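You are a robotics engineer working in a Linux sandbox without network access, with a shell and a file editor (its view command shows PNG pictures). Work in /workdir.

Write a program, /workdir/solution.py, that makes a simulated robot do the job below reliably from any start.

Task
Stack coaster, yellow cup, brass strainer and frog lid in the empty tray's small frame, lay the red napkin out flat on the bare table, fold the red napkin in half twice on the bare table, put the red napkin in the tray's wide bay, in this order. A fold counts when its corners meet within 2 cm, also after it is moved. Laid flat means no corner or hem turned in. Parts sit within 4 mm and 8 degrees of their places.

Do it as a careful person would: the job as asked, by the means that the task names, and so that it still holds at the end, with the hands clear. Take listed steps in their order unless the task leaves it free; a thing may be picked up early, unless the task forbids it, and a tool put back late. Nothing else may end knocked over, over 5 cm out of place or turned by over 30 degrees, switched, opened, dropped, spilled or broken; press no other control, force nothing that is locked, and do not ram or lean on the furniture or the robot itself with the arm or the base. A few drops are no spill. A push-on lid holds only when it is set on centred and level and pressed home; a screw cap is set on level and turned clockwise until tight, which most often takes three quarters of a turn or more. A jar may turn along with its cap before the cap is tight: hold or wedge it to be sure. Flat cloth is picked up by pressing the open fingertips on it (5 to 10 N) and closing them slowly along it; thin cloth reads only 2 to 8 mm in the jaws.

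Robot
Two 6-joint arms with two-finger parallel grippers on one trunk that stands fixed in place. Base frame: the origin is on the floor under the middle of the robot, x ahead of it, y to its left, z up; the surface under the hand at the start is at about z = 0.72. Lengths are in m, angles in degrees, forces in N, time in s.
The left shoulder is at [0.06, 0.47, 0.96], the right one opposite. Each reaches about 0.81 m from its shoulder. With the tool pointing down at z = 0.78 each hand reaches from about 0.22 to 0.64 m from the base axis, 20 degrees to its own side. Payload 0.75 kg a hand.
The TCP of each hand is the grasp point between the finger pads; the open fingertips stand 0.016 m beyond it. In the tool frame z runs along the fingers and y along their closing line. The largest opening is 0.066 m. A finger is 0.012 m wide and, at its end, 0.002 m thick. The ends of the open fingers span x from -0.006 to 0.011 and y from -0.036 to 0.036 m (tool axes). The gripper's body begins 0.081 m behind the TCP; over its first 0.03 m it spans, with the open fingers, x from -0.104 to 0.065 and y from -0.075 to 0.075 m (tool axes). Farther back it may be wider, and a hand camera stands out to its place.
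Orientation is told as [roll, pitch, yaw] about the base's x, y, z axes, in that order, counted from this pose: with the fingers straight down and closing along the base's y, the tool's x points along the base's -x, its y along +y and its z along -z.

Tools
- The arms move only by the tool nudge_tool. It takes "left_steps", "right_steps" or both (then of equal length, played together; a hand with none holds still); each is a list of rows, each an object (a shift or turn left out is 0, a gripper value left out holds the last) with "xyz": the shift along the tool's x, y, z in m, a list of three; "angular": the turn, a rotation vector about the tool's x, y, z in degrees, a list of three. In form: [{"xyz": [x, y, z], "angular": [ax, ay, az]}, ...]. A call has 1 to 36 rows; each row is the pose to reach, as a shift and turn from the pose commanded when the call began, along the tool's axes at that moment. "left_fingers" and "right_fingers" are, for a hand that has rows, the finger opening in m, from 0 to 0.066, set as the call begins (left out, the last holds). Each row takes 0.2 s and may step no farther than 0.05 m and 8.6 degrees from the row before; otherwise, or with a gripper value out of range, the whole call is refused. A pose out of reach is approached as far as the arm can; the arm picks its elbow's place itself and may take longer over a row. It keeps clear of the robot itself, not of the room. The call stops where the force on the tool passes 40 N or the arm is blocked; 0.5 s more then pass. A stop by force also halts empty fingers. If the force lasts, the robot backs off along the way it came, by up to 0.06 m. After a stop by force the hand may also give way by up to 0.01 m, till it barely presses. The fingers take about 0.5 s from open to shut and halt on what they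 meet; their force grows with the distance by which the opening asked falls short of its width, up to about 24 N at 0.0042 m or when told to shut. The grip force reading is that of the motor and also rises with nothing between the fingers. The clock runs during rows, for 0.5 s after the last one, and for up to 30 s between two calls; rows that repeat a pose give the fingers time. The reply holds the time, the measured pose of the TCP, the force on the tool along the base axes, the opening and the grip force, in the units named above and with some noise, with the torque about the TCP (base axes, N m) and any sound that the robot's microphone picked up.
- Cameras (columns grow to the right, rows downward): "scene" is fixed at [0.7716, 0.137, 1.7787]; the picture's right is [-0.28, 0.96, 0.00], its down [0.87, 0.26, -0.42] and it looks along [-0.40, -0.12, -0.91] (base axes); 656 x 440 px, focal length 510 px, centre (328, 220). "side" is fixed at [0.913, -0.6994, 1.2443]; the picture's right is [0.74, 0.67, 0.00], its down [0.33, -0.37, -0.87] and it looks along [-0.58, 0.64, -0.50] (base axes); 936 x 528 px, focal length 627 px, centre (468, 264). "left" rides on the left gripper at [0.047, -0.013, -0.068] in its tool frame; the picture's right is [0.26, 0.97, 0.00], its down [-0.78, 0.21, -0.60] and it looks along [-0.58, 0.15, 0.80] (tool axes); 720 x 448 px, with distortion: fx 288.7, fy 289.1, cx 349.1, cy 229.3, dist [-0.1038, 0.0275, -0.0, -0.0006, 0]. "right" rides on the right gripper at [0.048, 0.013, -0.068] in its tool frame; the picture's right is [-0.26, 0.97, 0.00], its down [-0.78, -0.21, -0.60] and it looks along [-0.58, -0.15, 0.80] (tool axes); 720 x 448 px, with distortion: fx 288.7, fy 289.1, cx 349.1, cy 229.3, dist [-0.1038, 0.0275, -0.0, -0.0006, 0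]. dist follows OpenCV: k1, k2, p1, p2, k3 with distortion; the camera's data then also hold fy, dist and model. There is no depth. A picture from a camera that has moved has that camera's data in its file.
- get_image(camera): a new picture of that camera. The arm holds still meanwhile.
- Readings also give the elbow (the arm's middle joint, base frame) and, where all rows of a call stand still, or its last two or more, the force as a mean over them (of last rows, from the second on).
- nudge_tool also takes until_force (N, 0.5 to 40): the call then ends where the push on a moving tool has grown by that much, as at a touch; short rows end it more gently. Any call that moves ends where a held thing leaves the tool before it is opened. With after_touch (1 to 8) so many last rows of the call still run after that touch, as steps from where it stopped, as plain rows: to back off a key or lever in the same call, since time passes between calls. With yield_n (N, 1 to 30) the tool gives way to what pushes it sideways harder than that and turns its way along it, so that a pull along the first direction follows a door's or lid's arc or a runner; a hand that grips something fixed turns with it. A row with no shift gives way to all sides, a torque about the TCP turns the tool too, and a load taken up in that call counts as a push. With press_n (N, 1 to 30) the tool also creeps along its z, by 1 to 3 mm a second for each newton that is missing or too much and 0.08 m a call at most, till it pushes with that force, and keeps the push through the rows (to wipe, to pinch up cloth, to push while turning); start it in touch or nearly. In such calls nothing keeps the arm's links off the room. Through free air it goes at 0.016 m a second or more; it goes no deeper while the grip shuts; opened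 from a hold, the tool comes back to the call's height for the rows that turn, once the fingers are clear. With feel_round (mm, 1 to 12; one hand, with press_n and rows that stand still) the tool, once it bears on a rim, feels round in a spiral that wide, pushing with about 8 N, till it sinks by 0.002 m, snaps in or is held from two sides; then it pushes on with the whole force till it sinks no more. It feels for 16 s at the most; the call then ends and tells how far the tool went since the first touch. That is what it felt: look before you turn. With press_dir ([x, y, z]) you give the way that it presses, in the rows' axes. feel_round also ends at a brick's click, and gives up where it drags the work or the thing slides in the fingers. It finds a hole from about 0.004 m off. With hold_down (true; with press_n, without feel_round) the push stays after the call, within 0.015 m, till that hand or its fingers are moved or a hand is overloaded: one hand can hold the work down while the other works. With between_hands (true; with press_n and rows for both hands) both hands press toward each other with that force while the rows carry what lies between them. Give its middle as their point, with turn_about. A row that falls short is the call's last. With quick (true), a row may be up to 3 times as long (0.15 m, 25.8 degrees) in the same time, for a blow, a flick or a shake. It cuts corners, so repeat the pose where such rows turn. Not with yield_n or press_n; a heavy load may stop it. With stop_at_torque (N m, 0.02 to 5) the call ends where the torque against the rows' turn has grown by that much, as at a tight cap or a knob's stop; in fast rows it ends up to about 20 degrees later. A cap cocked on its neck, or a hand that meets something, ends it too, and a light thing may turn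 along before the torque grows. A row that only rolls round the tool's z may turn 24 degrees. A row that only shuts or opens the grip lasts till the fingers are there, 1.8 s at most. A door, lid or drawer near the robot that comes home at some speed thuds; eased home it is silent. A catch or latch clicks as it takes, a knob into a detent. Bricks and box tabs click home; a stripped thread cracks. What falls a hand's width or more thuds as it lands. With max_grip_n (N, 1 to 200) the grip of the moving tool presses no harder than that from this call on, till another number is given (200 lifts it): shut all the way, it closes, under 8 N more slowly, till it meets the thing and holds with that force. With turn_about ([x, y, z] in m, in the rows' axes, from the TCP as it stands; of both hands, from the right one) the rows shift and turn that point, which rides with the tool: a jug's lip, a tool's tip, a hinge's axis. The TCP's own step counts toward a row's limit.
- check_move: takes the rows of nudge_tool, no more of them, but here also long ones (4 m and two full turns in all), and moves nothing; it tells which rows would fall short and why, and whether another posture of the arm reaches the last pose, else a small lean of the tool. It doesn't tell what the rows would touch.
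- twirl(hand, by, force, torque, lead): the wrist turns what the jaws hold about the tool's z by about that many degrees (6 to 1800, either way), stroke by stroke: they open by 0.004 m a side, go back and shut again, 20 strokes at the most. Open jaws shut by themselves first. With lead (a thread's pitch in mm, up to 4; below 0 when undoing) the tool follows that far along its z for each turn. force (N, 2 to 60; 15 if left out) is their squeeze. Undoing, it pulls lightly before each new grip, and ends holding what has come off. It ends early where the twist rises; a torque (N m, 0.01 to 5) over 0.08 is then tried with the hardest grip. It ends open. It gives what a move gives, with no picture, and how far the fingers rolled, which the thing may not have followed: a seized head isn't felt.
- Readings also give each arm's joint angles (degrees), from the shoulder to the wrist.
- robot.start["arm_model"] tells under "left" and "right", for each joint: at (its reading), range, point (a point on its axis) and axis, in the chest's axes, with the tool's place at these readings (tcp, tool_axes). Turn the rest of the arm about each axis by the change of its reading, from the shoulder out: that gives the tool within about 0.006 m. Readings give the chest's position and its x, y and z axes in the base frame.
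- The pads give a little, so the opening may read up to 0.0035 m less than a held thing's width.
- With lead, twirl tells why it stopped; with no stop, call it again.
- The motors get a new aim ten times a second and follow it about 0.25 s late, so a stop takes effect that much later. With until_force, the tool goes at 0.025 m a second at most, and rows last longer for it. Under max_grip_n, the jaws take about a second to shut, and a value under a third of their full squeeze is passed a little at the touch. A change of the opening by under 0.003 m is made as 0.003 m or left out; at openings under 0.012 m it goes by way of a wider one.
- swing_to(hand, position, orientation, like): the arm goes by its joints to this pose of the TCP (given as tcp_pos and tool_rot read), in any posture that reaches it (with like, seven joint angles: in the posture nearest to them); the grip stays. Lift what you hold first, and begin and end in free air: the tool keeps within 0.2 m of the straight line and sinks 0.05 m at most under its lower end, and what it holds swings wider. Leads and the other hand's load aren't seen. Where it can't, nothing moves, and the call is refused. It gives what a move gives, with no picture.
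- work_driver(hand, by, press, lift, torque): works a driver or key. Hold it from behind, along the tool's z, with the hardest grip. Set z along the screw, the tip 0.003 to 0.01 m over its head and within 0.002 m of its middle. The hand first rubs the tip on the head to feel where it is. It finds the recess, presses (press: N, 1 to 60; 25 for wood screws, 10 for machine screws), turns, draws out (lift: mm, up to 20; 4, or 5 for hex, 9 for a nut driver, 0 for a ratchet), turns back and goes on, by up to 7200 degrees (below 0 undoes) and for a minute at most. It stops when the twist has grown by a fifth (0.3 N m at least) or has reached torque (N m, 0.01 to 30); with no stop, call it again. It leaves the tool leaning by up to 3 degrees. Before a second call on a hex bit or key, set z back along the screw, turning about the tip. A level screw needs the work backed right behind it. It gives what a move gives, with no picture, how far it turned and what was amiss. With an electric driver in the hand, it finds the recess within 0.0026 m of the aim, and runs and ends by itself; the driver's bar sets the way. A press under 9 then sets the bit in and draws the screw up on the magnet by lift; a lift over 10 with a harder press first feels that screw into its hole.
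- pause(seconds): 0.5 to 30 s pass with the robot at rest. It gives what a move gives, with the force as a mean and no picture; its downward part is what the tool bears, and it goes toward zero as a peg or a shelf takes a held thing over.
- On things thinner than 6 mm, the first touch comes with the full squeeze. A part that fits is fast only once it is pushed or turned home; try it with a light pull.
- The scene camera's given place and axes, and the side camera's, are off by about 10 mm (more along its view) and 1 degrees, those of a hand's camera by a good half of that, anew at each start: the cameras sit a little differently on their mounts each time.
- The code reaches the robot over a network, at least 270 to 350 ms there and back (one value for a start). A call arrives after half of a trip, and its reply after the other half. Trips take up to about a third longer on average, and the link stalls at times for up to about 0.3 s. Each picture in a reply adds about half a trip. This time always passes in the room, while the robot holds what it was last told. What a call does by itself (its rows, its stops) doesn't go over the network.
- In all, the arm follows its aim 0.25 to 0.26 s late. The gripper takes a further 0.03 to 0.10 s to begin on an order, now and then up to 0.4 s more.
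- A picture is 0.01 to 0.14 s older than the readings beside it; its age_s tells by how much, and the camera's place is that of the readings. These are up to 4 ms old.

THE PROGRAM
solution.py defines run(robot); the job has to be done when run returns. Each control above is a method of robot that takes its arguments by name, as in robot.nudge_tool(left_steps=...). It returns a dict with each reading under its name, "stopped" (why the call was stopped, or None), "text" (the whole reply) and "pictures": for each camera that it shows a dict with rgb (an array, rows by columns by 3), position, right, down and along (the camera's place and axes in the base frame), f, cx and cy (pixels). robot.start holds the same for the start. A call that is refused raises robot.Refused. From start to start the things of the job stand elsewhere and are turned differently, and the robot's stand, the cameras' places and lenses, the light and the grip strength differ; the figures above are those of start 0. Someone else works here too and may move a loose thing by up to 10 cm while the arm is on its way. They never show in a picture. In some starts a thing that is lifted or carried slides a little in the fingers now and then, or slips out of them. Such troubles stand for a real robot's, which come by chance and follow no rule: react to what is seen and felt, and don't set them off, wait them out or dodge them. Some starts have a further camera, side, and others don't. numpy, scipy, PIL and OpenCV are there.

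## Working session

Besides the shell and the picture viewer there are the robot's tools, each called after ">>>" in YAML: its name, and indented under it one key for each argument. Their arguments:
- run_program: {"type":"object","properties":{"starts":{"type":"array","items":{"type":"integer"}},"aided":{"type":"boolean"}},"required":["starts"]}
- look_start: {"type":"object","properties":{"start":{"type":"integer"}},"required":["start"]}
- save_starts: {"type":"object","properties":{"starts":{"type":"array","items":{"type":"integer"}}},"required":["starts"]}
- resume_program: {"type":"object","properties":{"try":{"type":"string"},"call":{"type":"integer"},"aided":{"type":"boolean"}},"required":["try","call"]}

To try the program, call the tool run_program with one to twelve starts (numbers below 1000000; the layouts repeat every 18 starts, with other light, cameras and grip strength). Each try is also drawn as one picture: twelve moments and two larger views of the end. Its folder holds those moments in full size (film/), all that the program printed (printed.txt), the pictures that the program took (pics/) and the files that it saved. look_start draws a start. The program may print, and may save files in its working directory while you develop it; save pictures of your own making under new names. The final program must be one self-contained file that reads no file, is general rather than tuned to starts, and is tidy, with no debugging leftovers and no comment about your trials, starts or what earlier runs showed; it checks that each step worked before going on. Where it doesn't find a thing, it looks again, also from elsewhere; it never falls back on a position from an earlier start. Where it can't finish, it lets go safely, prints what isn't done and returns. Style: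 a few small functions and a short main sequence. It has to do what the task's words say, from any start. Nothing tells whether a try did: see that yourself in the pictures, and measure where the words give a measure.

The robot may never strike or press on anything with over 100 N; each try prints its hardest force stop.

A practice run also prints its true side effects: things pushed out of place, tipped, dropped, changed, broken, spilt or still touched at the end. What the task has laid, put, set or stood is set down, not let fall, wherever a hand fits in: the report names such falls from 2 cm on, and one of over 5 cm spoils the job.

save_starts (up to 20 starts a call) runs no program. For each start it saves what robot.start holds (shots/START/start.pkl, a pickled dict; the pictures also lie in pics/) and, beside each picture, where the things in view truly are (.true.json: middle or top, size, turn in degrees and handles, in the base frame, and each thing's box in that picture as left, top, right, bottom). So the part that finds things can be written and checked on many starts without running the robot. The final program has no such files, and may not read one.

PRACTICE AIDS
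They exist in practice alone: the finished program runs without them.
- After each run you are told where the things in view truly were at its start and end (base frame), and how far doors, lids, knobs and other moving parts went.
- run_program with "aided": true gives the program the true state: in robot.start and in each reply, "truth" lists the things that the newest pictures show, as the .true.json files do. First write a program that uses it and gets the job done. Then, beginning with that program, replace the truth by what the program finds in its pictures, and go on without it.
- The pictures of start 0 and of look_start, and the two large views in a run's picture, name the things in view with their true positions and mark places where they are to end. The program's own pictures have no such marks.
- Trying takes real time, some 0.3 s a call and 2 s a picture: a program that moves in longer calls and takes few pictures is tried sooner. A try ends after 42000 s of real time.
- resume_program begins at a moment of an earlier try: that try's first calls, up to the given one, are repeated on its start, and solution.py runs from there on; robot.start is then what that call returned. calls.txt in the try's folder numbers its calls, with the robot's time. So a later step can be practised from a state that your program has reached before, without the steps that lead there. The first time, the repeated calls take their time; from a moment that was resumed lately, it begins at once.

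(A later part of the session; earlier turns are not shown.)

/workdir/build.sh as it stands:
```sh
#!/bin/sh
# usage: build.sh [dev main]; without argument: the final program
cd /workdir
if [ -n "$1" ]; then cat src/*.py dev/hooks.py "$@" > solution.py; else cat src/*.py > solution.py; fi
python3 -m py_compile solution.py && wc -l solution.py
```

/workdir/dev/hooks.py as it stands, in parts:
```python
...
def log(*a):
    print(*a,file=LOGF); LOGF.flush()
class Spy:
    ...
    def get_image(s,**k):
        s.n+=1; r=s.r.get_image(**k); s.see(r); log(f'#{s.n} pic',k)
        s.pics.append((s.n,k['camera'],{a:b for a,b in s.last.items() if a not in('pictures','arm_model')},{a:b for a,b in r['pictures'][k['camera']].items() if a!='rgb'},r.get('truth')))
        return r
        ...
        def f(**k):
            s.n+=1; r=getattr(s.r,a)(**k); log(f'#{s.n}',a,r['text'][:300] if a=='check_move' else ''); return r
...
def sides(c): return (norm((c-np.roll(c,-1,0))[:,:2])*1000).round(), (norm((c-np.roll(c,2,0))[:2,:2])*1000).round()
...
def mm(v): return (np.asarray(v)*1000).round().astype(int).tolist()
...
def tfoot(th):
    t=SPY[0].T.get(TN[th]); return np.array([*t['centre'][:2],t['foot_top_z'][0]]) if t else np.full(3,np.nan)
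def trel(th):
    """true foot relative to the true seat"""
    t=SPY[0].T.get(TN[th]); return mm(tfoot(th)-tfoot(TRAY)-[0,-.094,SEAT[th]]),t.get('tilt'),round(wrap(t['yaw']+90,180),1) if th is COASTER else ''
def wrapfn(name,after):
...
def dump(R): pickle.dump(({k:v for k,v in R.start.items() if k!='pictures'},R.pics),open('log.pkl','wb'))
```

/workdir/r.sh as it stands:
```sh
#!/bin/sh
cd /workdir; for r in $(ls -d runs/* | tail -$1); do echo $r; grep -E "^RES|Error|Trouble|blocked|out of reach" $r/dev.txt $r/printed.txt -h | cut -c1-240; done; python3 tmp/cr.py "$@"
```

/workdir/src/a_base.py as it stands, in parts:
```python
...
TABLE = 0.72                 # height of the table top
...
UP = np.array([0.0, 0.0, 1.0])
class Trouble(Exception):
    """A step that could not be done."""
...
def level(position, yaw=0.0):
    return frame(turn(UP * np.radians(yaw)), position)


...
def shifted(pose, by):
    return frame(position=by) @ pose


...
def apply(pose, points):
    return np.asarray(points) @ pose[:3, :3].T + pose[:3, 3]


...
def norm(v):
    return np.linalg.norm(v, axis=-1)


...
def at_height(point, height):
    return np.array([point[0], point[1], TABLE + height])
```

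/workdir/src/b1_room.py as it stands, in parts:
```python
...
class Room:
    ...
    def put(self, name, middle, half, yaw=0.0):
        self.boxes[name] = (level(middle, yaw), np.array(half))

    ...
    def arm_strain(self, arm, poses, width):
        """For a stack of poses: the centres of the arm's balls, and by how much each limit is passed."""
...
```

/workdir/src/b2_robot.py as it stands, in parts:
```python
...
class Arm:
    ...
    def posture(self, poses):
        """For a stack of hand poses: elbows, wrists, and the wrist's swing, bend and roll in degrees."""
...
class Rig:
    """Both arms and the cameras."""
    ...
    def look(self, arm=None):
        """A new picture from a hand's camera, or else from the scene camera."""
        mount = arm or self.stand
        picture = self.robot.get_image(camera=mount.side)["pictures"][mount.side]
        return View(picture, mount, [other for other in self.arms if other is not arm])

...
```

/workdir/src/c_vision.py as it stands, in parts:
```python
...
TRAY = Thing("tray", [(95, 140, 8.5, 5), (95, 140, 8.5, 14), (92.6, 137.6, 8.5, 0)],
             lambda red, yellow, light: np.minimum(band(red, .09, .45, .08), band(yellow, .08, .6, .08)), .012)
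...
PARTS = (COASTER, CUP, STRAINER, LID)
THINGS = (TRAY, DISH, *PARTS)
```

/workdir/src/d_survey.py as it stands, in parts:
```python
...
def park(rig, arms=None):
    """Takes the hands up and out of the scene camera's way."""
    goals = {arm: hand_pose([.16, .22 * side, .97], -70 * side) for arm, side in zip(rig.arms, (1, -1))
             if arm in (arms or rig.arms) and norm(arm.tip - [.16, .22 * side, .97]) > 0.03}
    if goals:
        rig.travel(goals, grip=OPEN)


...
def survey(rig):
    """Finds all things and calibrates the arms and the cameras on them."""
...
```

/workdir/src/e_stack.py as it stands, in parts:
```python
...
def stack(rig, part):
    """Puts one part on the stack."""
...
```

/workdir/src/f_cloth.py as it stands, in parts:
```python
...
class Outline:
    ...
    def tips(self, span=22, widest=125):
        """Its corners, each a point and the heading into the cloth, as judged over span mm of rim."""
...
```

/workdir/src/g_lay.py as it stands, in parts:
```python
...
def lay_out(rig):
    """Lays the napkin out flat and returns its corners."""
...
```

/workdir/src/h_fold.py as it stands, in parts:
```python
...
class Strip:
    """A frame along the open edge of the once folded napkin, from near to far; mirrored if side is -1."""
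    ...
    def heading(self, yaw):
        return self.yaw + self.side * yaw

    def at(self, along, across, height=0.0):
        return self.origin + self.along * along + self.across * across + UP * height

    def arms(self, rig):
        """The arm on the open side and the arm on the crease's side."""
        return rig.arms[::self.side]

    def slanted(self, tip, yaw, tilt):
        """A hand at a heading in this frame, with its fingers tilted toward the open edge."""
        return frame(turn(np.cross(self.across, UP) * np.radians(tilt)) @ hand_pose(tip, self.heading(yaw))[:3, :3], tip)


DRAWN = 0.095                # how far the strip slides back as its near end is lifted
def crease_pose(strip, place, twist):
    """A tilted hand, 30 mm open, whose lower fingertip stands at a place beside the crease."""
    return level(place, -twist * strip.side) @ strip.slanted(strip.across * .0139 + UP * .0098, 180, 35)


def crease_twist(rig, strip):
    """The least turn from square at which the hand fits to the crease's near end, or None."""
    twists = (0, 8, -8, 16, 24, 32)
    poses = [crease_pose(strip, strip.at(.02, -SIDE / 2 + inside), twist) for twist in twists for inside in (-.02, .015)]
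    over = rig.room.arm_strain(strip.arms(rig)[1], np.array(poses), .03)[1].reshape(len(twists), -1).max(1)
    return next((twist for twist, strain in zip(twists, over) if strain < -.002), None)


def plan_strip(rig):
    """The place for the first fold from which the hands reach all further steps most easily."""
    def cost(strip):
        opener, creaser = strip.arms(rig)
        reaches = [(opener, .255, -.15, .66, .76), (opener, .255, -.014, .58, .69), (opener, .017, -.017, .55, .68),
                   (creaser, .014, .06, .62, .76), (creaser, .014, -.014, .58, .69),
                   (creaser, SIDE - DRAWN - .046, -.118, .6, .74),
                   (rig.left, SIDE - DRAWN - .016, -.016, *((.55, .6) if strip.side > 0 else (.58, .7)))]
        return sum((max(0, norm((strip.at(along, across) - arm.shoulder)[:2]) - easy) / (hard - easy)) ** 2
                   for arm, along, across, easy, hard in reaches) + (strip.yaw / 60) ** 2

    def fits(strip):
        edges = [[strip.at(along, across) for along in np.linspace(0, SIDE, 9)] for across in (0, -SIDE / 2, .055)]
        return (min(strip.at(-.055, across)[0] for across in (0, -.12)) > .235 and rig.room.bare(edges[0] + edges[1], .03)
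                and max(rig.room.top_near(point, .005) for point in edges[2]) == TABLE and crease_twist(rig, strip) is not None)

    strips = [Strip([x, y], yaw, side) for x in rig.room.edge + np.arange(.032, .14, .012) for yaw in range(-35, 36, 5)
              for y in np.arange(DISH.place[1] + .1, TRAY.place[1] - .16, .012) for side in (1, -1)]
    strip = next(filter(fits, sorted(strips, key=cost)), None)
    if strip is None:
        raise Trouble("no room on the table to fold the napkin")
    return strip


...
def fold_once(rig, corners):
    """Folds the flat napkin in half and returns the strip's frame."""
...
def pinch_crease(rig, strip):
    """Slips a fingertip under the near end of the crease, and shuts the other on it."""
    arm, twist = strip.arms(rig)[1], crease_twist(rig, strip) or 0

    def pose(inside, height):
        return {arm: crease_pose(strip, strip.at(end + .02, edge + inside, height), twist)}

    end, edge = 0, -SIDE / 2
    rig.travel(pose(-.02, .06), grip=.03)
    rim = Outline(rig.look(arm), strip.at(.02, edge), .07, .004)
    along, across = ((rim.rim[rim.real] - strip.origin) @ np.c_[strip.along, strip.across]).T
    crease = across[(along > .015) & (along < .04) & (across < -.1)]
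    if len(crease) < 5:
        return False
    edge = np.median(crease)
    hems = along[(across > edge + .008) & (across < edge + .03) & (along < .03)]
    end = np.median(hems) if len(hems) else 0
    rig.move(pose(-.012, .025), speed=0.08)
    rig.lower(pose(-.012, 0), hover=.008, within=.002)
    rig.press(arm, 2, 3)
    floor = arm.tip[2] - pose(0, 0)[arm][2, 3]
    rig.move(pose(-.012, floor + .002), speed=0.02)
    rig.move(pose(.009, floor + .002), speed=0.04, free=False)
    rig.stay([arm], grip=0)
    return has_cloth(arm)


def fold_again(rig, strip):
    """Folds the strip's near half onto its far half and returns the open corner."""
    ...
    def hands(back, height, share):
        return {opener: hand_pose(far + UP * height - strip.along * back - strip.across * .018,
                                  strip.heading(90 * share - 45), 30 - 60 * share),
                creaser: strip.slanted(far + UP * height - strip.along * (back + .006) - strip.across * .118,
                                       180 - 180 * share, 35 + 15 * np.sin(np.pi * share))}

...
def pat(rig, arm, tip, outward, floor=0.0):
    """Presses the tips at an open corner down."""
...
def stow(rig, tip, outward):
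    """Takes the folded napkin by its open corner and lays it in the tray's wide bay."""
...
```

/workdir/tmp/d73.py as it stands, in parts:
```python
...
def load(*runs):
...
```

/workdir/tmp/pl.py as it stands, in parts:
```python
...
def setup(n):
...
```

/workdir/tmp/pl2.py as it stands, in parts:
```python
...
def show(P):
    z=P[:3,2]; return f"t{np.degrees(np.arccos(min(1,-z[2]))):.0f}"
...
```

```bash
cd /workdir && cat dev/x7.py tmp/pl2.py tmp/pl3.py; cat tmp/cr.py; cat tmp/lib.py
```

```text
def grips(rig,mid,psi,half,z,lean=10,spread=45):
    return {a:hand_pose(at_height(np.array([*mid[:2],0])+s*half*toward(psi+90),z+FLOOR[a.side]),psi-s*spread,lean) for a,s in zip(rig.arms,(1,-1))}
def f1a(R,rig,mid=(.435,.10),psi1=-85,far=(.15,.10),**k):
    L,A=rig.arms; c=nap(R); psi=psi1
    if not dsweep(R,rig,{L:spose(L,c[1],-45,10,.023),A:spose(A,c[2],45,10,.023)}): raise Trouble
    H=.121; rig.steer(grips(rig,[.32,0],0,.116,.04))
    mid=np.array([*mid,0]); P=lambda s,z:grips(rig,mid+toward(psi)*s,psi,H,z)
    rig.steer(grips(rig,[.33,0],0,H,.18),grips(rig,[.35,0],psi/6,H,.29),*[grips(rig,[.35+.07*f,.1*f*f],psi*f,H,.29) for f in (.33,.5,.67,.83)],P(-.06,.28),free=False)
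    rig.steer(P(-.05,.245),P(0,.22),P(.09,.20),P(*far),speed=.1,free=False); nap(R,'side'); log('RES f1a',R.n)
def f1b(R,rig,over=0.002,lat=0,H=.121,arc=((.135,.105),(.095,.095),(.06,.073),(.033,.043)),**k):
    L,A=rig.arms; c=nap(R); mid=(c[0]+c[3])/2*[1,1,0]; psi=heading(c[0]-c[3])-90; mid=mid-toward(psi+90)*lat
    P=lambda s,z:grips(rig,mid+toward(psi)*s,psi,H,z)
    for s_,z in arc:
        rig.steer(P(s_-over,z),speed=.08,free=False)
    c2=nap(R); log('RES arc',loc(c2[0]-c[0],psi),loc(c2[3]-c[3],psi),c2[0],c2[3]); c=c2; mid=(c[0]+c[3])/2*[1,1,0]; psi=heading(c[0]-c[3])-90
    rig.steer(P(.014-over,.014),speed=.04,free=False)
    rig.stay(rig.arms,1,.045); rig.steer(up(now(rig.arms),.05),speed=.08); c=nap(R,'side')
    log('RES f1',R.n,'L',loc(c[1]-c[0],psi),'R',loc(c[2]-c[3],psi),sides(c)[0],c[0],c[3])
FIX=(0,4,4,4)
def k2a(R,rig,tilt=35,deep=.004,along=.018,wM=.03,lift=.04,hd=-50,tiltD=42,**k):
    L,A=rig.arms; c=nap(R); D=c[3]*[1,1,0]; psi=heading(c[0]-c[3]); u=toward(psi); n=toward(psi+90); M=D-n*.135
    P=lambda d,z:rolled(A,at_height(M+u*along+n*d,FLOOR['right']+z),psi+90,tilt,wM,1)
    rig.steer(up(now(rig.arms),.06),give=FREE); rig.steer({A:hand_pose(at_height(M-n*.04,.13),psi+90,10)},give=FREE)
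    rig.steer({L:rolled(L,at_height(D+n*.02,.09),psi+hd,tiltD,.03,-1),A:P(-.02,.06)},grip=wM,give=FREE)
    pts=redpts(hview(R,A),.004); q=(pts-D)@level([0,0,0],psi)[:3,:3]; edge=np.median(q[(q[:,0]>.015)&(q[:,0]<.04)&(q[:,1]<-.1),1]); end=np.median(q[(q[:,1]<edge+.03)&(q[:,1]>edge+.008)&(q[:,0]<.03),0])
    M=D+u*end+n*edge; log('RES M',mm([end,edge]),psi)
    rig.steer({A:P(-.012,.02)},{A:P(-.012,.001)},speed=.06,give=FIX); rig.settle({A:P(-.012,.001)},tries=1)
    rig.move({A:P(deep,.001)},speed=.04); R.get_image(camera='right'); rig.stay([A],1,0); c2=nap(R,'right'); log('RES pinch',A.width,'T-B',loc(c[2]-c[3],psi),loc(c2[2]-c2[3],psi))
    rig.move({A:shifted(A.pose,UP*lift+n*.006)},speed=.06); c2=nap(R,'left','side'); log('RES k2a',R.n,loc(c2[2]-D,psi),loc(c2[3]-D,psi),'tip',loc(A.tip-D,psi))
def k2b(R,rig,enter=.07,ins=.02,stop=.018,wD=.034,hd=-50,tiltD=42,**k):
    L,A=rig.arms; c=nap(R); D=c[3]*[1,1,0]; psi=heading(c[0]-c[3]); u=toward(psi); n=toward(psi+90)
    P=lambda s,t,z=.001:rolled(L,at_height(D+u*s-n*t,FLOOR['left']+z),psi+hd,tiltD,wD,-1)
    rig.steer({L:P(-.02,enter-.02,.03)},{L:P(-.012,enter-.012)},grip=wD,speed=.08,give=FIX); R.get_image(camera='left')
    rig.steer({L:P(ins,enter)},speed=.05,give=FIX); R.get_image(camera='left')
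    rig.steer({L:P(ins,stop+.015)},{L:P(ins-.006,stop)},speed=.04,give=FIX); c2=nap(R,'left'); log('RES slid',loc(c2[2]-D,psi),loc(c2[3]-D,psi))
    rig.stay([L],1,0); c2=nap(R,'left','side'); log('RES k2b',R.n,L.width,'in hand',loc(c2[2]-L.tip,psi),loc(c2[3]-L.tip,psi),'tips',loc(L.tip-D,psi),loc(A.tip-D,psi))
def findM(R,A,D,psi):
    pts=redpts(hview(R,A),.004); q=(pts-D)@level([0,0,0],psi)[:3,:3]; edge=np.median(q[(q[:,0]>.015)&(q[:,0]<.04)&(q[:,1]<-.1),1]); end=np.median(q[(q[:,1]<edge+.03)&(q[:,1]>edge+.008)&(q[:,0]<.03),0])
    log('RES M',mm([end,edge]),psi); return D+toward(psi)*end+toward(psi+90)*edge
def m2a(R,rig,tilt=35,deep=.009,along=.02,wM=.03,bite=.024,drag=.055,leanD=30,**k):
    L,A=rig.arms; c=nap(R); D=c[3]*[1,1,0]; psi=heading(c[0]-c[3]); u=toward(psi); n=toward(psi+90); M=D-n*.135
    P=lambda d,z:rolled(A,at_height(M+u*along+n*d,FLOOR['right']+z),psi+90,tilt,wM,1)
    G={L:spose(L,D,psi-45,leanD,bite)}
    rig.steer(up(now(rig.arms),.06),give=FREE); rig.steer({A:hand_pose(at_height(M-n*.04,.13),psi+90,10)},give=FREE)
    rig.steer({L:up(G,.07)[L],A:P(-.02,.06)},grip=wM,give=FREE); M=findM(R,A,D,psi)
    rig.steer({A:P(-.012,.02)},{A:P(-.012,.001)},speed=.06,give=FIX); rig.settle({A:P(-.012,.001)},tries=1)
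    rig.move({A:P(deep,.001)},speed=.04); rig.stay([A],1,0); R.get_image(camera='right'); log('RES pinch',A.width)
    dsweep(R,rig,G,.064); c=nap(R,'left'); log('RES tips T,B in hand',loc(c[2]-L.tip,psi),loc(c[3]-L.tip,psi),'tips',loc(L.tip-D,psi),loc(A.tip-D,psi))
    S=now(rig.arms); rig.steer(up(S,.025),{a:shifted(g,UP*.09-u*drag) for a,g in S.items()},speed=.08,free=False)
    c=nap(R,'side'); log('RES m2a',R.n,'free',c[0],c[1],'held',loc(c[2]-L.tip,psi),loc(c[3]-L.tip,psi),'tips',loc(L.tip-c[0],psi),loc(A.tip-c[0],psi))
def m2b(R,rig,psi=15,zrel=.022,short=.03,latL=-.012,span_=.10,pitch=30,op=.03,yawD=90,wipe=0,arc=((.19,.105,.2),(.135,.108,.5),(.095,.098,.7),(.062,.076,.87),(.04,.048,1)),**k):
    L,A=rig.arms; c=nap(R); T=(c[0]+c[1])/2*[1,1,0]; u=toward(psi); n=toward(psi+90)
    def P(s,z,f=1):
        return {L:hand_pose(at_height(T-u*s+n*latL,z),psi-45+yawD*f,30-(30+pitch)*f),
                A:tilted(at_height(T-u*(s+.006)+n*(latL-span_),z+FLOOR['right']),psi+180-180*f,psi+90,35+15*np.sin(np.pi*f))}
    rig.steer(*[P(*a) for a in arc[:2]],speed=.08,free=False); nap(R,'side')
    rig.steer(*[P(*a) for a in arc[2:]],speed=.08,free=False); c2=nap(R,'side'); log('RES free moved',loc(c2[0]-c[0],psi)); T=(c2[0]+c2[1])/2*[1,1,0]
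    rig.steer(P(short,zrel),speed=.04,free=False)
    c=nap(R,'side'); E=lambda c:[loc(c[i]-at_height(T,0),psi) for i in range(4)]; log('RES held',R.n,E(c),[show(a.pose) for a in rig.arms])
    rig.stay([A],1,.03); rig.steer({A:shifted(A.pose,-n*.025+UP*.025)},{A:hand_pose(at_height(T-n*.25-u*.1,.14),psi,0)},speed=.1,give=FREE); c=nap(R,'side'); log('RES M open',E(c))
    rig.stay([L],1,op); c=nap(R,'side'); log('RES open',E(c))
    rig.steer({L:shifted(L.pose,toward(psi+45)*.025+UP*.01)},speed=.06)
    rig.steer(up(now([L]),.06),speed=.08); c=nap(R,'left','side'); log('RES f2',R.n,E(c),spread4(c)[0])
def pat(R,rig,psi=15,inn=.012,**k):
    L,A=rig.arms; c=nap(R); T=c[3]*[1,1,0]-toward(psi+45)*inn; G=rig.ease([{L:hand_pose(at_height(T,.012),psi+45,0)}],HELD,0)[0][0]
    rig.steer(up(G,.04),grip=0.012); rig.move(G,speed=.05,free=False); rig.press(L,4,4); z=L.tip[2]; rig.steer(up(G,.07)); c=nap(R,'left','side'); log('RES pat',R.n,z,spread4(c))
def ca(R,rig,psi=15,bite=.022,leanC=0,**k):
    L,A=rig.arms; c=nap(R); T=c.mean(0)*[1,1,0]; d=toward(psi+45); T=T+d*(max((c-T)@d)-.002)
    G=rig.ease([{L:hand_pose(at_height(T-d*bite,FLOOR['left']),psi+45,leanC)}],LEVEL,.064)[0][0]; log('RES pose',show(G[L]))
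    dsweep(R,rig,G,.064); c=nap(R,'left'); log('RES in hand',[loc(p-L.tip,psi+45) for p in c])
    g=L.pose; rig.steer({L:shifted(g,UP*.04)},{L:shifted(g,UP*.13-d*.03)},{L:shifted(g,UP*.22-d*.07)},free=False); c=nap(R,'side'); log('RES hang',R.n,spread4(c)[0],L.width)
def cb(R,rig,zrel=.015,op=.04,**k):
    L,A=rig.arms; B=np.array([.385,.364,0]); d=toward(-45); P=lambda s,z,le=15:{L:hand_pose(at_height(B+d*(s-.095),z+.006),-45,le)}
    rig.steer({L:shifted(L.pose,UP*.09)},P(.06,.31),P(-.03,.22,0),free=False); nap(R,'side')
    rig.steer(P(-.02,.17,0),P(.02,.145),P(.08,.115),P(.135,.055,25),speed=.1,free=False); nap(R,'side'); rig.steer(P(.165,zrel,25),speed=.05,free=False); c=nap(R,'side'); log('RES held',spread4(c),show(L.pose))
    rig.stay([L],1,op); rig.steer(up(now([L]),.06),speed=.08); rig.steer(P(0,.15,0)); c=nap(R,'left','side'); log('RES bay',R.n,spread4(c),mm(c.mean(0)-B),R.T['red napkin'])
def run(robot):
    R,rig=devrig(robot); q=popq()
    for s in q['do'].split(): globals()[s](R,rig,**q)
exec(open('/workdir/tmp/pl.py').read().replace("tmp/lib","/workdir/tmp/lib").split("class Got")[0])
def show(P):
    z=P[:3,2]; return f"t{np.degrees(np.arccos(min(1,-z[2]))):.0f}"
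W=[]
def fmove(self,*st,grip=None,**k):
    for s in fill([now(st[0]),*st],.03,10):
        for a,p in s.items():
            a.joints,m=a.solve(p,a.joints)
            if m>.002: W.append(f'IK{a.side[0]}{sys._getframe(2).f_lineno}{np.degrees(a.joints).round()}') if not W or W[-1][:2]!='IK' else 0
    if grip is not None:
        for a in st[0]: a.width=max(grip,.002)
    return True
def fsend(self,rows,grip,o):
    if grip is not None:
        for a in rows: a.width=max(grip,.002)
    return True
Rig.move=fmove; Rig.send=fsend
_e=Rig.ease
def ease(self,st,*a,**k):
    e,w=_e(self,st,*a,**k); f=sys._getframe(2); 
    if f.f_code.co_name=='travel': f=f.f_back
    t=max(np.degrees(np.arccos(min(1,-p[2,2]))) for s in e for p in s.values())
    why=''
    if w>.002:
        wd={x:x.width if len(a)<2 or a[1] is None or x not in st[0] else a[1] for x in self.arms}
        O=np.array([self.room.strain({x:s.get(x,x.pose)[None] for x in self.arms},wd)[0] for s in e]); i,j=np.unravel_index(O.argmax(),O.shape); nb=len(Room.RADII)
        names=[sd+':'+x for sd in 'LR' for x in ['far','near','swing','bend','roll','sing']+['table']*(nb-6)+[f'{b}{q}' for b in self.room.boxes for q in range(nb)]]+[f'hands{q}' for q in range(nb)]
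        why=f'({names[j]}@{i}/{len(e)})'
    if w>.002 or t>52: W.append(f'{f.f_code.co_name}:{f.f_lineno}:{w*1000:.0f}mm/t{t:.0f}'+why)
    return e,0
Rig.ease=ease
Rig.look=lambda s,a=None:None
class Outline:
    def __init__(s,v,m,h,z=0):
        s.m=m; s.rim=np.vstack([m+UP*0+toward(a)*r for a in range(0,360,5) for r in (.001,.005,.01,.02,.03)]); s.real=np.ones(len(s.rim),bool)
    def tip_near(s,p,w,**k): return p,0
for n in range(int(sys.argv[1]),18,2):
    rig=setup(n); room=rig.room; room.edge=TRAY.place[0]-.132; W.clear(); t0=time.time()
    for th in (TRAY,DISH): th.put(level(th.place,wrap(th.yaw,90)))
    for p in PARTS: p.put(seat(p)); mark(rig,p)
    site=lay_site(room); draw_out(rig); park(rig)
    pinch_corners(rig,{rig.left:(site+[0,.09,0],-45),rig.right:(site-[0,.17,0],45)}); spread(rig,site); let_go(rig,rig.arms); park(rig)
    c=np.array([site+[0,.134,0],site-[0,.134,0]]); st=fold_once(rig,c); far=fold_again(rig,st)
    if far is not None: pat(rig,st.arms(rig)[0],far,st.heading(45)); cost,p=stance(rig,rig.left,far,st.heading(225),.064,.033,0,True); stow(rig,far,st.heading(45))
    print(n,TRAY.place[:2],'lay',site[:2],'strip',st.origin[:2],round(st.yaw),st.side,crease_twist(rig,st),'stow',round(cost),show(p(far)),*W,f'{time.time()-t0:.0f}s')
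exec(open('/workdir/tmp/pl.py').read().replace("tmp/lib","/workdir/tmp/lib").replace("int(sys.argv[1])","0").split("class Got")[0])
np.set_printoptions(precision=0)
rig=setup(0); A=rig.right
for o,yaw in (((.316,.053),15),((.285,.022),25),((.385,.007),35)):
  st=Strip(o,yaw,1); far=st.at(SIDE-DRAWN,0)
  for bump in (15,0,-10):
    P=[crease_pose(st,st.at(.02,-SIDE/2),0),shifted(crease_pose(st,st.at(.02,-SIDE/2),0),UP*.09-st.along*.055)]+[st.slanted(far+UP*h-st.along*(b+.006)-st.across*.118,180-180*f,35+bump*np.sin(np.pi*f)) for b,h,f in ((.19,.105,.2),(.16,.107,.35),(.135,.108,.5),(.095,.098,.7),(.066,.076,.87),(.05,.048,1),(.04,.022,1))]
    print(yaw,bump,*A.posture(np.array(P))[2])
import sys,glob
from PIL import Image,ImageDraw
# cr.py NRUNS NPICS COLS [pattern] [width]: last pictures; side cropped to the work area
n,k,cols=map(int,sys.argv[1:4]); pat=sys.argv[4].split('|') if len(sys.argv)>4 else ['side']; w=int(sys.argv[5]) if len(sys.argv)>5 else 480; h=int(w*.66)
fs=[f for r in sorted(glob.glob('runs/*'))[-n:] for f in [f for f in sorted(glob.glob(r+'/pics/*.png'),key=lambda f:int(f.split('/')[-1].split('_')[0])) if any(p in f.split('/')[-1] for p in pat)][-k:]]
W=Image.new('RGB',(w*cols,h*((len(fs)+cols-1)//cols)))
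for i,f in enumerate(fs):
    im=Image.open(f); im=im.crop((410,130,770,368)) if 'side' in f else im.crop((120,60,640,403)) if 'scene' not in f else im
    im=im.resize((w,h),Image.LANCZOS); ImageDraw.Draw(im).text((2,2),f[5:8]+' '+f.split('/')[-1][:-4],fill=(0,255,0)); W.paste(im,(w*(i%cols),h*(i//cols)))
W.save('tmp/v.png')
import sys; sys.path.insert(0,"/workdir/tmp")
import pickle,sys,json,glob,time
for f in sorted(glob.glob('/workdir/src/*.py')): exec(compile(open(f).read(),f,'exec'))
np.set_printoptions(precision=3,suppress=True,linewidth=200)
def truth(n):
    T={}
    for f in glob.glob(f'/workdir/shots/{n}/pics/*.true.json'):
        for t in json.load(open(f))['things']: T[t['name']]=t
    return T
def startof(n): return pickle.load(open(f'/workdir/shots/{n}/start.pkl','rb'))
def furnish(room,T):
    t=np.array(T['guest tray']['centre']); d=T['bamboo dish']
    room.put('tray',t,[.095,.14,.008]); room.put('stack',[t[0],t[1]-.0915,.775],[.026,.026,.055])
    room.put('dish',d['centre'],[.086,.086,.011],d['yaw']); room.put('crate',[t[0]+.115+.2,t[1]+.04+.2,.875],[.2,.2,.155])
NAMES={'guest tray':TRAY,'bamboo dish':DISH,'wooden coaster':COASTER,'yellow guest cup':CUP,'brass strainer':STRAINER,'frog lid':LID}
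def tpose(t):
    return level([*t['centre'][:2],t['foot_top_z'][0] if 'foot_top_z' in t else TABLE],t['yaw']+90)
def draw(view,things,im=None,s=1):
    im=cv2.resize(view.rgb[...,::-1].copy(),None,fx=s,fy=s,interpolation=cv2.INTER_CUBIC) if im is None else im
    for th in things:
        p=view.project(apply(th.pose,th.hull))
        if np.abs(p).max()<3000: cv2.polylines(im,[cv2.convexHull(((p+.5)*s*16-8).astype(np.int32))],True,(0,255,0),1,cv2.LINE_AA,4)
    return im
from mont import mont
from PIL import Image
class Fake:
    def __init__(s,start): s.start=start
def loadrun(run):
    start,P=pickle.load(open(run+'/log.pkl','rb')); rig=Rig(Fake(start)); V=[]; T={t['name']:t for t in start.get('truth',[])}
    F=sorted([f for f in glob.glob(run+'/pics/*.png') if '/000_' not in f],key=lambda f:int(f.split('/')[-1].split('_')[0]))[-len(P):]
    for (n,cam,last,pic,tr),f in zip(P,F):
        for a in rig.arms: a.note(last)
        T.update({t['name']:t for t in tr or []})
        m=rig.stand if cam=='scene' else getattr(rig,cam,None)
        if m is None: continue
        v=View({**pic,'rgb':np.array(Image.open(f).convert('RGB'))},m,[a for a in rig.arms if a is not m]); v.n=n; v.f=f; v.T=dict(T); V.append(v)
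    return rig,V,T
```

```bash
cd /workdir && python3 - <<'E'
import re
p='src/h_fold.py'; s=open(p).read()
old=s[s.index('def crease_twist'):s.index('def plan_strip')]
new='''def crease_twist(rig, strip):
    """The least turn from square at which the hand fits to the crease's near end and can then roll on, or None."""
    arm, twists = strip.arms(rig)[1], range(25, 50, 5)
    poses = np.array([crease_pose(strip, strip.at(.02, -SIDE / 2 + inside), twist)
                      for twist in twists for inside in (-.02, .015)])
    over = rig.room.arm_strain(arm, poses, .03)[1].max(1) + (arm.posture(poses)[2][:, 2] * strip.side > 0)
    return next((twist for twist, strain in zip(twists, over.reshape(-1, 2).max(1)) if strain < -.001), None)


'''
s=s.replace(old,new)
s=s.replace("arm, twist = strip.arms(rig)[1], crease_twist(rig, strip) or 0","arm, twist = strip.arms(rig)[1], crease_twist(rig, strip) or 35")
open(p,'w').write(s)
E
(python3 tmp/pl2.py 0 & python3 tmp/pl2.py 1; wait) 2>&1 | cut -c1-330
```

```text
0 [0.385 0.32 ] lay [ 0.29  -0.011] strip [ 0.369 -0.077] -25 -1 45 stow 10152 t50 hang_and_land:75:0mm/t52 close_ups:78:0mm/t64 sweep:85:0mm/t67 IKl85[  48.   70.   51.  114.   18. -122.] stow:188:0mm/t73 stow:195:0mm/t64 7s
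2 [0.485 0.37 ] lay [0.383 0.016] strip [0.385 0.067] 25 1 45 stow 38 t20 spread:52:0mm/t57 spread:54:0mm/t54 hang_and_land:75:0mm/t65 fold_once:86:0mm/t63 4s
4 [0.385 0.32 ] lay [ 0.29  -0.014] strip [0.381 0.082] 20 1 40 stow 43 t20 hang_and_land:75:0mm/t65 fold_once:86:0mm/t63 7s
Traceback (most recent call last):
  File "/workdir/tmp/pl2.py", line 43, in <module>
    c=np.array([site+[0,.134,0],site-[0,.134,0]]); st=fold_once(rig,c); far=fold_again(rig,st)
                                                      ~~~~~~~~~^^^^^^^
  File "/workdir/src/h_fold.py", line 81, in fold_once
    strip, yaw = plan_strip(rig), heading(corners[0] - corners[1]) - 90
                 ~~~~~~~~~~^^^^^
  File "/workdir/src/h_fold.py", line 64, in plan_strip
    raise Trouble("no room on the table to fold the napkin")
Trouble: no room on the table to fold the napkin
1 [0.385 0.32 ] lay [0.29  0.008] strip [0.381 0.087] 20 1 40 stow 40 t20 hang_and_land:75:0mm/t62 fold_once:86:0mm/t60 6s
3 [0.435 0.37 ] lay [0.333 0.059] strip [0.359 0.081] 25 1 45 stow 0 t0 4s
5 [0.385 0.42 ] lay [0.29  0.027] strip [0.321 0.102] 30 1 45 stow 0 t0 4s
7 [0.385 0.32 ] lay [0.29  0.014] strip [0.381 0.083] 20 1 40 stow 41 t20 hang_and_land:75:0mm/t64 fold_once:86:0mm/t62 6s
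9 [0.385 0.22 ] lay [ 0.29  -0.104] strip [ 0.321 -0.167] 10 -1 45 stow 69 t50 hang_and_land:74:0mm/t66 hang_and_land:75:0mm/t64 5s
11 [0.385 0.42 ] lay [0.29  0.107] strip [0.309 0.107] 30 1 45 stow 0 t0 3s
13 [0.385 0.42 ] lay [0.29 0.09] strip [0.321 0.104] 30 1 45 stow 0 t0 4s
15 [0.435 0.37 ] lay [0.333 0.052] strip [0.359 0.081] 25 1 45 stow 0 t0 4s
17 [0.335 0.37 ] lay [0.29 0.  ] strip [0.319 0.1  ] 30 1 45 stow 0 t0 4s
```

```bash
cd /workdir && cp src/h_fold.py bak/h_fold_A.py && python3 - <<'E'
p='src/h_fold.py'; s=open(p).read()
s=s.replace("strip.slanted(strip.across * .0139 + UP * .0098, 180, 35)","strip.slanted(strip.across * .0139 + UP * .0098, 0, 35)")
old=s[s.index('def crease_twist'):s.index('def plan_strip')]
new='''def crease_twist(rig, strip):
    """The least turn from square at which the hand fits to the crease's near end, or None."""
    twists = (0, 8, -8, 16, 24)
    poses = [crease_pose(strip, strip.at(.02, -SIDE / 2 + inside), twist) for twist in twists for inside in (-.02, .015)]
    over = rig.room.arm_strain(strip.arms(rig)[1], np.array(poses), .03)[1].reshape(len(twists), -1).max(1)
    return next((twist for twist, strain in zip(twists, over) if strain < -.002), None)


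'''
s=s.replace(old,new)
s=s.replace("or 35","or 0").replace("180 - 180 * share, 35 + 15","-155 * share, 35 + 15")
open(p,'w').write(s)
E
cat > tmp/pl3.py <<'E'
exec(open('/workdir/tmp/pl.py').read().replace("tmp/lib","/workdir/tmp/lib").replace("int(sys.argv[1])","0").split("class Got")[0])
np.set_printoptions(precision=0)
rig=setup(0); A=rig.right
for o,yaw in (((.316,.053),15),((.285,.022),25),((.385,.007),35)):
  st=Strip(o,yaw,1); far=st.at(SIDE-DRAWN,0)
  for bump in (15,0):
    P=[crease_pose(st,st.at(.02,-SIDE/2),0),shifted(crease_pose(st,st.at(.02,-SIDE/2),0),UP*.09-st.along*.055)]+[st.slanted(far+UP*h-st.along*(b+.006)-st.across*.118,-155*f,35+bump*np.sin(np.pi*f)) for b,h,f in ((.19,.105,.2),(.16,.107,.35),(.135,.108,.5),(.095,.098,.7),(.066,.076,.87),(.05,.048,1),(.04,.022,1))]
    print(yaw,bump,*A.posture(np.array(P))[2])
E
python3 tmp/pl3.py; (python3 tmp/pl2.py 0 & python3 tmp/pl2.py 1; wait) 2>&1 | cut -c1-330
```

```text
15 15 [ 56.  38. -19.] [ 52.  40. -10.] [66. 43.  6.] [69. 48. 26.] [68. 51. 50.] [60. 53. 90.] [ 50.  54. 126.] [ 41.  54. 154.] [ 41.  54. 153.]
15 0 [ 56.  38. -19.] [ 52.  40. -10.] [50. 41. 23.] [47. 45. 49.] [45. 48. 74.] [ 42.  52. 107.] [ 41.  54. 134.] [ 41.  54. 154.] [ 41.  54. 153.]
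25 15 [ 53.  44. -26.] [ 50.  47. -20.] [60. 51.  0.] [62. 56. 22.] [62. 59. 47.] [56. 61. 85.] [ 48.  61. 120.] [ 40.  60. 146.] [ 40.  60. 146.]
25 0 [ 53.  44. -26.] [ 50.  47. -20.] [48. 48. 13.] [45. 51. 39.] [44. 54. 65.] [41. 58. 99.] [ 40.  60. 126.] [ 40.  60. 146.] [ 40.  60. 146.]
35 15 [ 37.  70. -19.] [ 38.  69. -21.] [46. 74.  6.] [49. 80. 31.] [50. 85. 59.] [ 47.  95. 104.] [ 41.  93. 131.] [ 35.  91. 152.] [ 35.  89. 150.]
35 0 [ 37.  70. -19.] [ 38.  69. -21.] [37. 71. 12.] [36. 75. 39.] [35. 81. 66.] [ 35.  95. 108.] [ 35.  93. 133.] [ 35.  91. 152.] [ 35.  89. 150.]
1 [0.385 0.32 ] lay [0.29  0.008] strip [0.297 0.039] 25 1 0 stow 0 t0 3s
3 [0.435 0.37 ] lay [0.333 0.059] strip [0.335 0.045] 30 1 0 stow 0 t0 4s
5 [0.385 0.42 ] lay [0.29  0.027] strip [0.285 0.066] 25 1 0 stow 0 t0 3s
7 [0.385 0.32 ] lay [0.29  0.014] strip [0.285 0.023] 25 1 0 stow 0 t0 3s
9 [0.385 0.22 ] lay [ 0.29  -0.104] strip [ 0.321 -0.155] 10 -1 -8 stow 50 t50 hang_and_land:73:0mm/t61 hang_and_land:74:0mm/t60 5s
11 [0.385 0.42 ] lay [0.29  0.107] strip [0.285 0.059] 25 1 0 stow 0 t0 3s
13 [0.385 0.42 ] lay [0.29 0.09] strip [0.285 0.056] 25 1 0 stow 0 t0 3s
15 [0.435 0.37 ] lay [0.333 0.052] strip [0.335 0.045] 30 1 0 stow 0 t0 4s
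17 [0.335 0.37 ] lay [0.29 0.  ] strip [0.295 0.064] 25 1 0 stow 0 t0 3s
0 [0.385 0.32 ] lay [ 0.29  -0.011] strip [0.297 0.067] 15 1 0 stow 0 t0 3s
2 [0.485 0.37 ] lay [0.383 0.016] strip [0.385 0.055] 30 1 8 stow 20 t20 spread:52:0mm/t57 spread:54:0mm/t54 hang_and_land:74:0mm/t59 fold_once:85:0mm/t57 4s
4 [0.385 0.32 ] lay [ 0.29  -0.014] strip [0.285 0.022] 25 1 0 stow 0 t0 3s
6 [0.335 0.32 ] lay [ 0.29  -0.005] strip [0.295 0.067] 20 1 0 stow 0 t0 3s
8 [0.385 0.32 ] lay [ 0.29  -0.013] strip [0.285 0.022] 25 1 0 stow 0 t0 3s
10 [0.385 0.22 ] lay [ 0.29  -0.109] strip [ 0.297 -0.16 ] 0 -1 0 stow 69 t50 hang_and_land:73:0mm/t60 hang_and_land:74:0mm/t58 4s
12 [0.485 0.42 ] lay [0.383 0.098] strip [0.385 0.066] 35 1 16 stow 0 t0 spread:52:0mm/t76 spread:54:0mm/t73 close_ups:78:11mm/t15(R:far@0/10) sweep:85:11mm/t30(R:far@0/3) fold_again:152:0mm/t53 fold_again:154:0mm/t53 5s
14 [0.385 0.42 ] lay [0.29  0.081] strip [0.285 0.065] 25 1 0 stow 0 t0 3s
16 [0.335 0.27 ] lay [ 0.29  -0.064] strip [ 0.307 -0.017] 35 1 0 stow 0 t0 3s
```

```bash
cd /workdir
mkdir -p states && cat > dev/st.py <<'E'
# ---- states and cloth logging
def skey(r): return f"/workdir/states/{r['t']:.1f}_{r['left_joint angles'][0]:.0f}_{r['right_joint angles'][1]:.0f}.pkl"
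def save(rig,tag,**extra):
    R=SPY[0]; r=R.get_image(camera='scene'); M=(*rig.arms,rig.stand)
    pickle.dump(dict(err=[a.error for a in M],poses=[th.pose for th in THINGS],boxes=rig.room.boxes,edge=rig.room.edge,woods=[a.wood for a in M],model=R.start['arm_model'],n=R.n,tag=tag,extra=extra,play=[a.play for a in rig.arms],sent=[a.sent for a in rig.arms]),open(skey(r),'wb'))
    log('RES state',tag,R.n)
def begin(robot):
    R=Spy(robot); SPY.append(R)
    if R.start['t']<1: return R,Rig(R),None,{}
    import glob
    fs=[skey(R.start)] if os.path.exists(skey(R.start)) else sorted(glob.glob('/workdir/states/*.pkl'),key=lambda f:abs(float(f.split('/')[-1].split('_')[0])-R.start['t']))
    log('state file',fs[0],skey(R.start))
    S=pickle.load(open(fs[0],'rb')); R.start=dict(R.start); R.start['arm_model']=S['model']; rig=Rig(R); R.n=S['n']
    for a,e,w in zip((*rig.arms,rig.stand),S['err'],S['woods']): a.error,a.wood=e,w
    for th,p in zip(THINGS,S['poses']): th.put(p)
    for a,p,s in zip(rig.arms,S.get('play',[]),S.get('sent',[])): a.play,a.sent=p,s
    rig.room.boxes,rig.room.edge=S['boxes'],S['edge']
    return R,rig,S['tag'],S['extra']
HAS={}
def tc(pic=True):
    """true corners in the model's frame"""
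    R=SPY[0]
    if pic:
        if HAS.get('side',True):
            try: R.get_image(camera='side')
            except Exception: HAS['side']=False; R.n-=0
        if not HAS.get('side',True): R.get_image(camera='scene')
    if 'red napkin' not in R.T: return np.zeros((4,3))
    g=(TRAY.place-tfoot(TRAY))*[1,1,0]
    return np.array(R.T['red napkin']['own_corners'])+np.nan_to_num(g)
def tn(): t=SPY[0].T.get('red napkin',{}); return t.get('lies_open'),t.get('top_z')
def sloc(st,v): v=np.asarray(v); return mm([v@st.along,v@st.across,v[2]])
def nearest(c,p): return int(np.argmin(norm((c-p)[:,:2])))
def wide(c): return int(max(norm(a-b) for a in c for b in c)*1000)
E
python3 - <<'E'
import pickle,glob,numpy as np
for d in sorted(glob.glob('/workdir/runs/074_*')):
    e,poses,boxes,woods,model,n=pickle.load(open(d+'/state.pkl','rb')); st,P=pickle.load(open(d+'/log.pkl','rb'))
    last=open(d+'/calls.txt').read().strip().split('\n')[-1]; print(d,n,P[-1][0],P[-1][2]['t'],last[:150])
E
grep -c . runs/074_start1/calls.txt; grep "RES final" runs/074_*/dev.txt
```

```text
/workdir/runs/074_start1 211 211 361.7 211 362.0 s get_image
/workdir/runs/074_start10 139 139 279.0 139 279.3 s get_image
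/workdir/runs/074_start15 209 209 359.3 209 359.6 s get_image
/workdir/runs/074_start2 172 172 322.3 172 322.7 s get_image
211
runs/074_start1/dev.txt:RES final [([-1, -2, 0], 0), ([0, -2, 0], 0), ([1, -1, 0], 0), ([1, 0, 1], 0)]
runs/074_start10/dev.txt:RES final [([-1, 1, 0], 0), ([-1, 2, 0], 0), ([0, 1, 0], 0), ([-1, 1, 1], 0)]
runs/074_start15/dev.txt:RES final [([-2, -1, 0], 0), ([-1, -1, 0], 0), ([-2, -1, 0], 0), ([-1, -1, 1], 0)]
runs/074_start2/dev.txt:RES final [([-1, -1, 0], 0), ([0, -1, 0], 0), ([-1, 0, 0], 0), ([-1, 0, 1], 0)]
runs/074_start8/dev.txt:RES final [([1, -1, 0], 0), ([-1, 0, -2], 6), ([0, 0, -2], 6), ([2, -2, -1], 6)]
runs/074_start9/dev.txt:RES final [([2, -1, 0], 0), ([3, -1, 0], 0), ([2, -2, 0], 0), ([3, -1, 1], 0)]Traceback (most recent call last):
  File "<stdin>", line 3, in <module>
FileNotFoundError: [Errno 2] No such file or directory: '/workdir/runs/074_start6/state.pkl'
```

```bash
cd /workdir && python3 - <<'E'
import pickle,glob,numpy as np,os
for d in sorted(glob.glob('/workdir/runs/074_*')):
    if not os.path.exists(d+'/state.pkl'): continue
    e,poses,boxes,woods,model,n=pickle.load(open(d+'/state.pkl','rb')); st,P=pickle.load(open(d+'/log.pkl','rb'))
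    last=open(d+'/calls.txt').read().strip().split('\n')[-1]; t=float(last.split()[1]); r=P[-1][2]
    f=f"/workdir/states/{t:.1f}_{r['left_joint angles'][0]:.0f}_{r['right_joint angles'][1]:.0f}.pkl"
    pickle.dump(dict(err=e,poses=poses,boxes=boxes,edge=poses[0][0,3]-.132,woods=woods,model=model,n=n,tag='stacked',extra={}),open(f,'wb')); print(d,n,f)
E
cat > dev/log1.py <<'E'
def h_draw(r,rig): c=tc(); log('RES draw',mm(c),tn())
wrapfn('draw_out',h_draw)
def h_over(r,rig,arms=None):
    c=tc(False); log('RES  overview area',round(r.area,4),'tips',[(nearest(c,t[0]),mm(t[0]-c[nearest(c,t[0])])[:2],round(t[1])) for t in r.tips()],tn())
wrapfn('overview',h_over)
def h_close(r,rig,corners,w):
    c=tc(False); log('RES  close',r and [(a.side[0],nearest(c,t[0]),mm(t[0]-c[nearest(c,t[0])]),round(t[1])) for a,t in r.items()])
wrapfn('close_ups',h_close)
def h_sweep(r,rig,goals,w):
    c=tc(); log('RES  sweep',r,[(a.side[0],a.width,show(g),mm(a.tip-g[:3,3]),[mm((p-a.tip)@a.pose[:3,:3]) for p in c if norm(p-a.tip)<.05]) for a,g in goals.items()])
wrapfn('sweep',h_sweep)
def h_spread(r,rig,site): c=tc(); log('RES spread',sides(c),tn())
wrapfn('spread',h_spread)
def h_lay(r,rig): c=tc(False); log('RES laid',mm(norm(r-np.roll(r,1,0))),mm(norm(r-np.roll(r,2,0))[:2]),'true',*sides(c),tn(),[mm(p-c[nearest(c,p)])[:2] for p in r])
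wrapfn('lay_out',h_lay)
def h_plan(r,rig): log('RES strip',r.origin[:2],r.yaw,r.side); HAS['strip']=r
wrapfn('plan_strip',h_plan)
def h_hang(r,rig,start,st): c=tc(); log('RES landed',[sloc(st,p-at_height(st.origin,0)) for p in c if p[2]<TABLE+.05])
wrapfn('hang_and_land',h_hang)
def h_lower(r,rig,g): c=tc(False); log('RES lower',[(norm(p-q)>0,sloc(HAS['strip'],p-c[nearest(c,p)])) for p,q in zip(r,g)]); HAS['low']=[nearest(c,p) for p in r]
wrapfn('lower_corners',h_lower)
def h_f1(r,rig,corners):
    if r is None: return log('RES F1 none')
    c=tc(); out=[]
    for b in HAS['low'][::-r.side]:
        t=min((i for i in range(4) if i not in HAS['low']),key=lambda i:norm(c[i]-c[b])); out.append((sloc(r,c[b]-r.origin),sloc(r,c[t]-c[b])))
    log('RES F1 (bottom, top-bottom) near',*out[0],'far',*out[1],round(r.yaw))
wrapfn('fold_once',h_f1)
def h_crease(r,rig,st): tc(); a=st.arms(rig)[1]; log('RES  crease',r,a.width,sloc(st,a.tip-st.origin),show(a.pose))
wrapfn('pinch_crease',h_crease)
def h_far(r,rig,arm,guess): c=tc(arm is not None); i=np.argsort(norm((c-r)[:,:2]))[:2]; log('RES  far',norm((r-guess)[:2])>0,mm(r-guess)[:2],[mm(c[k]-r) for k in i])
wrapfn('far_corner',h_far)
def h_f2(r,rig,st):
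    if r is None: return log('RES F2 none')
    c=tc(); log('RES F2',wide(c),[sloc(st,p-r) for p in c[np.argsort(c[:,2])]])
wrapfn('fold_again',h_f2)
def h_pat(r,rig,arm,tip,out,floor=0): c=tc(); log('RES pat',wide(c),mm((c[np.argsort(c[:,2])]-tip)@level([0,0,0],out-45)[:3,:3]))
wrapfn('pat',h_pat)
def h_stow(r,rig,tip,out): park(rig); c=tc(); log('RES STOW',r,wide(c),mm(c[np.argsort(c[:,2])]-apply(TRAY.pose,[0,.044,0])))
wrapfn('stow',h_stow)
E
cat > dev/x11.py <<'E'
STOP='stowed'
def run(robot):
    R,rig,tag,X=begin(robot)
    try:
        if tag is None:
            survey(rig)
            for p in PARTS: stack(rig,p)
            park(rig); rig.look(); log('RES final',[trel(p)[:2] for p in PARTS]); tag='stacked'; save(rig,tag)
        if tag=='stacked' and STOP!=tag:
            X['corners']=lay_out(rig); tag='laid'; save(rig,tag,**X)
        if tag=='laid' and STOP!=tag:
            st=fold_once(rig,X['corners'])
            if st is None: raise Trouble('f1')
            X['strip']=(st.origin,st.yaw,st.side); tag='once'; save(rig,tag,**X)
        if tag=='once' and STOP!=tag:
            st=Strip(*X['strip']); X['far']=fold_again(rig,st)
            if X['far'] is None: raise Trouble('f2')
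            tag='twice'; save(rig,tag,**X)
        if tag=='twice' and STOP!=tag:
            st=Strip(*X['strip']); pat(rig,st.arms(rig)[0],X['far'],st.heading(45)); stow(rig,X['far'],st.heading(45)); save(rig,'stowed',**X)
    except Trouble as e: log('RES Trouble',e); tc()
    except Exception: log('RES Error',traceback.format_exc()[-600:])
    dump(R)
E
sed -i 's/-155 \* share/-160 * share/' src/h_fold.py; ./build.sh dev/st.py dev/log1.py dev/x11.py
```

```text
/workdir/runs/074_start1 211 /workdir/states/362.0_68_-17.pkl
/workdir/runs/074_start10 139 /workdir/states/279.3_66_-15.pkl
/workdir/runs/074_start15 209 /workdir/states/359.6_69_-16.pkl
/workdir/runs/074_start2 172 /workdir/states/322.7_69_-15.pkl
/workdir/runs/074_start8 163 /workdir/states/302.1_68_-15.pkl
/workdir/runs/074_start9 352 /workdir/states/623.5_67_-16.pkl
1680 solution.py
```

>>> resume_program:
  try: "runs/074_start1"
  call: 211
  aided: true

```text
start 1: the program ran to its end; ended at 488 s after 60 calls; force stops 0; side effects: none; picture: runs/078_start1/film.png
truly, at the start (base frame, m): wooden coaster middle [0.575, 0.3, 0.728], turned -81.0 degrees; yellow guest cup middle [0.564, 0.192, 0.745], turned -87.0 degrees; brass strainer middle [0.48, 0.098, 0.736], turned -136.0 degrees; frog lid middle [0.374, 0.106, 0.737], turned -177.0 degrees; red napkin middle [0.407, -0.265, 0.738], its own corners [[0.317, -0.209, 0.749], [0.343, -0.345, 0.748], [0.499, -0.321, 0.725], [0.462, -0.175, 0.73]], 31% lying open; bare table top [0.493, 0.04, 0.72], turned -90.0 degrees; tray's wide bay top [0.385, 0.364, 0.726], turned -90.0 degrees; bamboo dish middle [0.41, -0.265, 0.731], turned -77.0 degrees; guest tray middle [0.385, 0.32, 0.728], turned -90.0 degrees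; spare wooden slat middle [0.692, 0.385, 0.886], turned -90.0 degrees; white tea cup middle [0.702, 0.458, 0.872], turned 145.0 degrees
truly, at the end (base frame, m): wooden coaster middle [0.384, 0.22, 0.734], turned -90.0 degrees; yellow guest cup middle [0.385, 0.22, 0.765], turned -167.0 degrees; brass strainer middle [0.386, 0.221, 0.784], turned -131.0 degrees; frog lid middle [0.386, 0.222, 0.811], turned -155.0 degrees; red napkin middle [0.393, 0.017, 0.723], its own corners [[0.532, 0.158, 0.729], [0.26, 0.147, 0.726], [0.263, -0.119, 0.722], [0.526, -0.117, 0.725]], 95% lying open; bare table top [0.493, 0.04, 0.72], turned -90.0 degrees; tray's wide bay top [0.385, 0.36, 0.726], turned -90.0 degrees; guest tray middle [0.385, 0.316, 0.728], turned -90.0 degrees; bamboo dish middle [0.41, -0.265, 0.731], turned -77.0 degrees
```

```bash
cd /workdir; ./r.sh 1 16 4 'side' 400
```

```text
runs/078_start1
RES  overview area 0.0204 tips [(0, [13, -68], 20), (0, [13, -68], 20), (1, [1, -7], 38), (2, [-5, 8], 171), (3, [-4, -11], -112), (0, [15, -4], -40)] (0.31, 0.766)
RES draw [[452, 99, 757], [307, -99, 721], [430, -241, 725], [406, -134, 721]] (0.57, 0.757)
RES  overview area 0.0407 tips [(1, [7, -1], 19), (2, [4, 3], 87), (3, [124, -27], 170), (3, [124, -27], 170), (0, [-15, 6], -73), (0, [-15, 6], -73)] (0.57, 0.757)
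RES  close [('l', 1, [4, 1, 2], 18)]
RES  sweep False [('l', 0.0, 'hd-6 t40>-6', [4, -8, -1], [[24, -32, -13]])]
RES  overview area 0.0403 tips [(2, [4, 3], 87), (3, [124, -27], 171), (0, [-12, 4], -67), (1, [7, -3], 7), (1, [7, -3], 7)] (0.57, 0.756)
RES  close [('l', 1, [4, 0, 2], 8)]
RES  sweep True [('l', 0.002, 'hd-8 t40>-8', [1, -7, -1], [[20, -16, -10]])]
RES  overview area 0.0415 tips [(2, [9, -2], 52), (3, [64, -23], 147), (0, [-6, 7], -99)] (0.63, 0.756)
RES  close [('r', 2, [6, 1, 2], 47)]
RES  sweep True [('r', 0.0017, 'hd52 t10>52', [3, 1, -4], [[16, 4, -7]])]
RES spread (array([270., 258., 253., 275.]), array([379., 367.])) (0.87, 0.749)
RES  overview area 0.0693 tips [(2, [8, 1], 61), (3, [2, 3], 140), (0, [-2, 1], -130), (1, [2, -2], -30), (1, [2, -2], -30)] (0.95, 0.734)
RES laid [268, 264, 255, 273] [371, 379] true [272. 266. 263. 275.] [386. 375.] (0.95, 0.734) [[4, -1], [8, 1], [0, 1], [0, -1]]
RES Error ra=extra,play=[a.play for a in rig.arms],sent=[a.sent for a in rig.arms]),open(skey(r),'wb'))
KeyError: 't'
```

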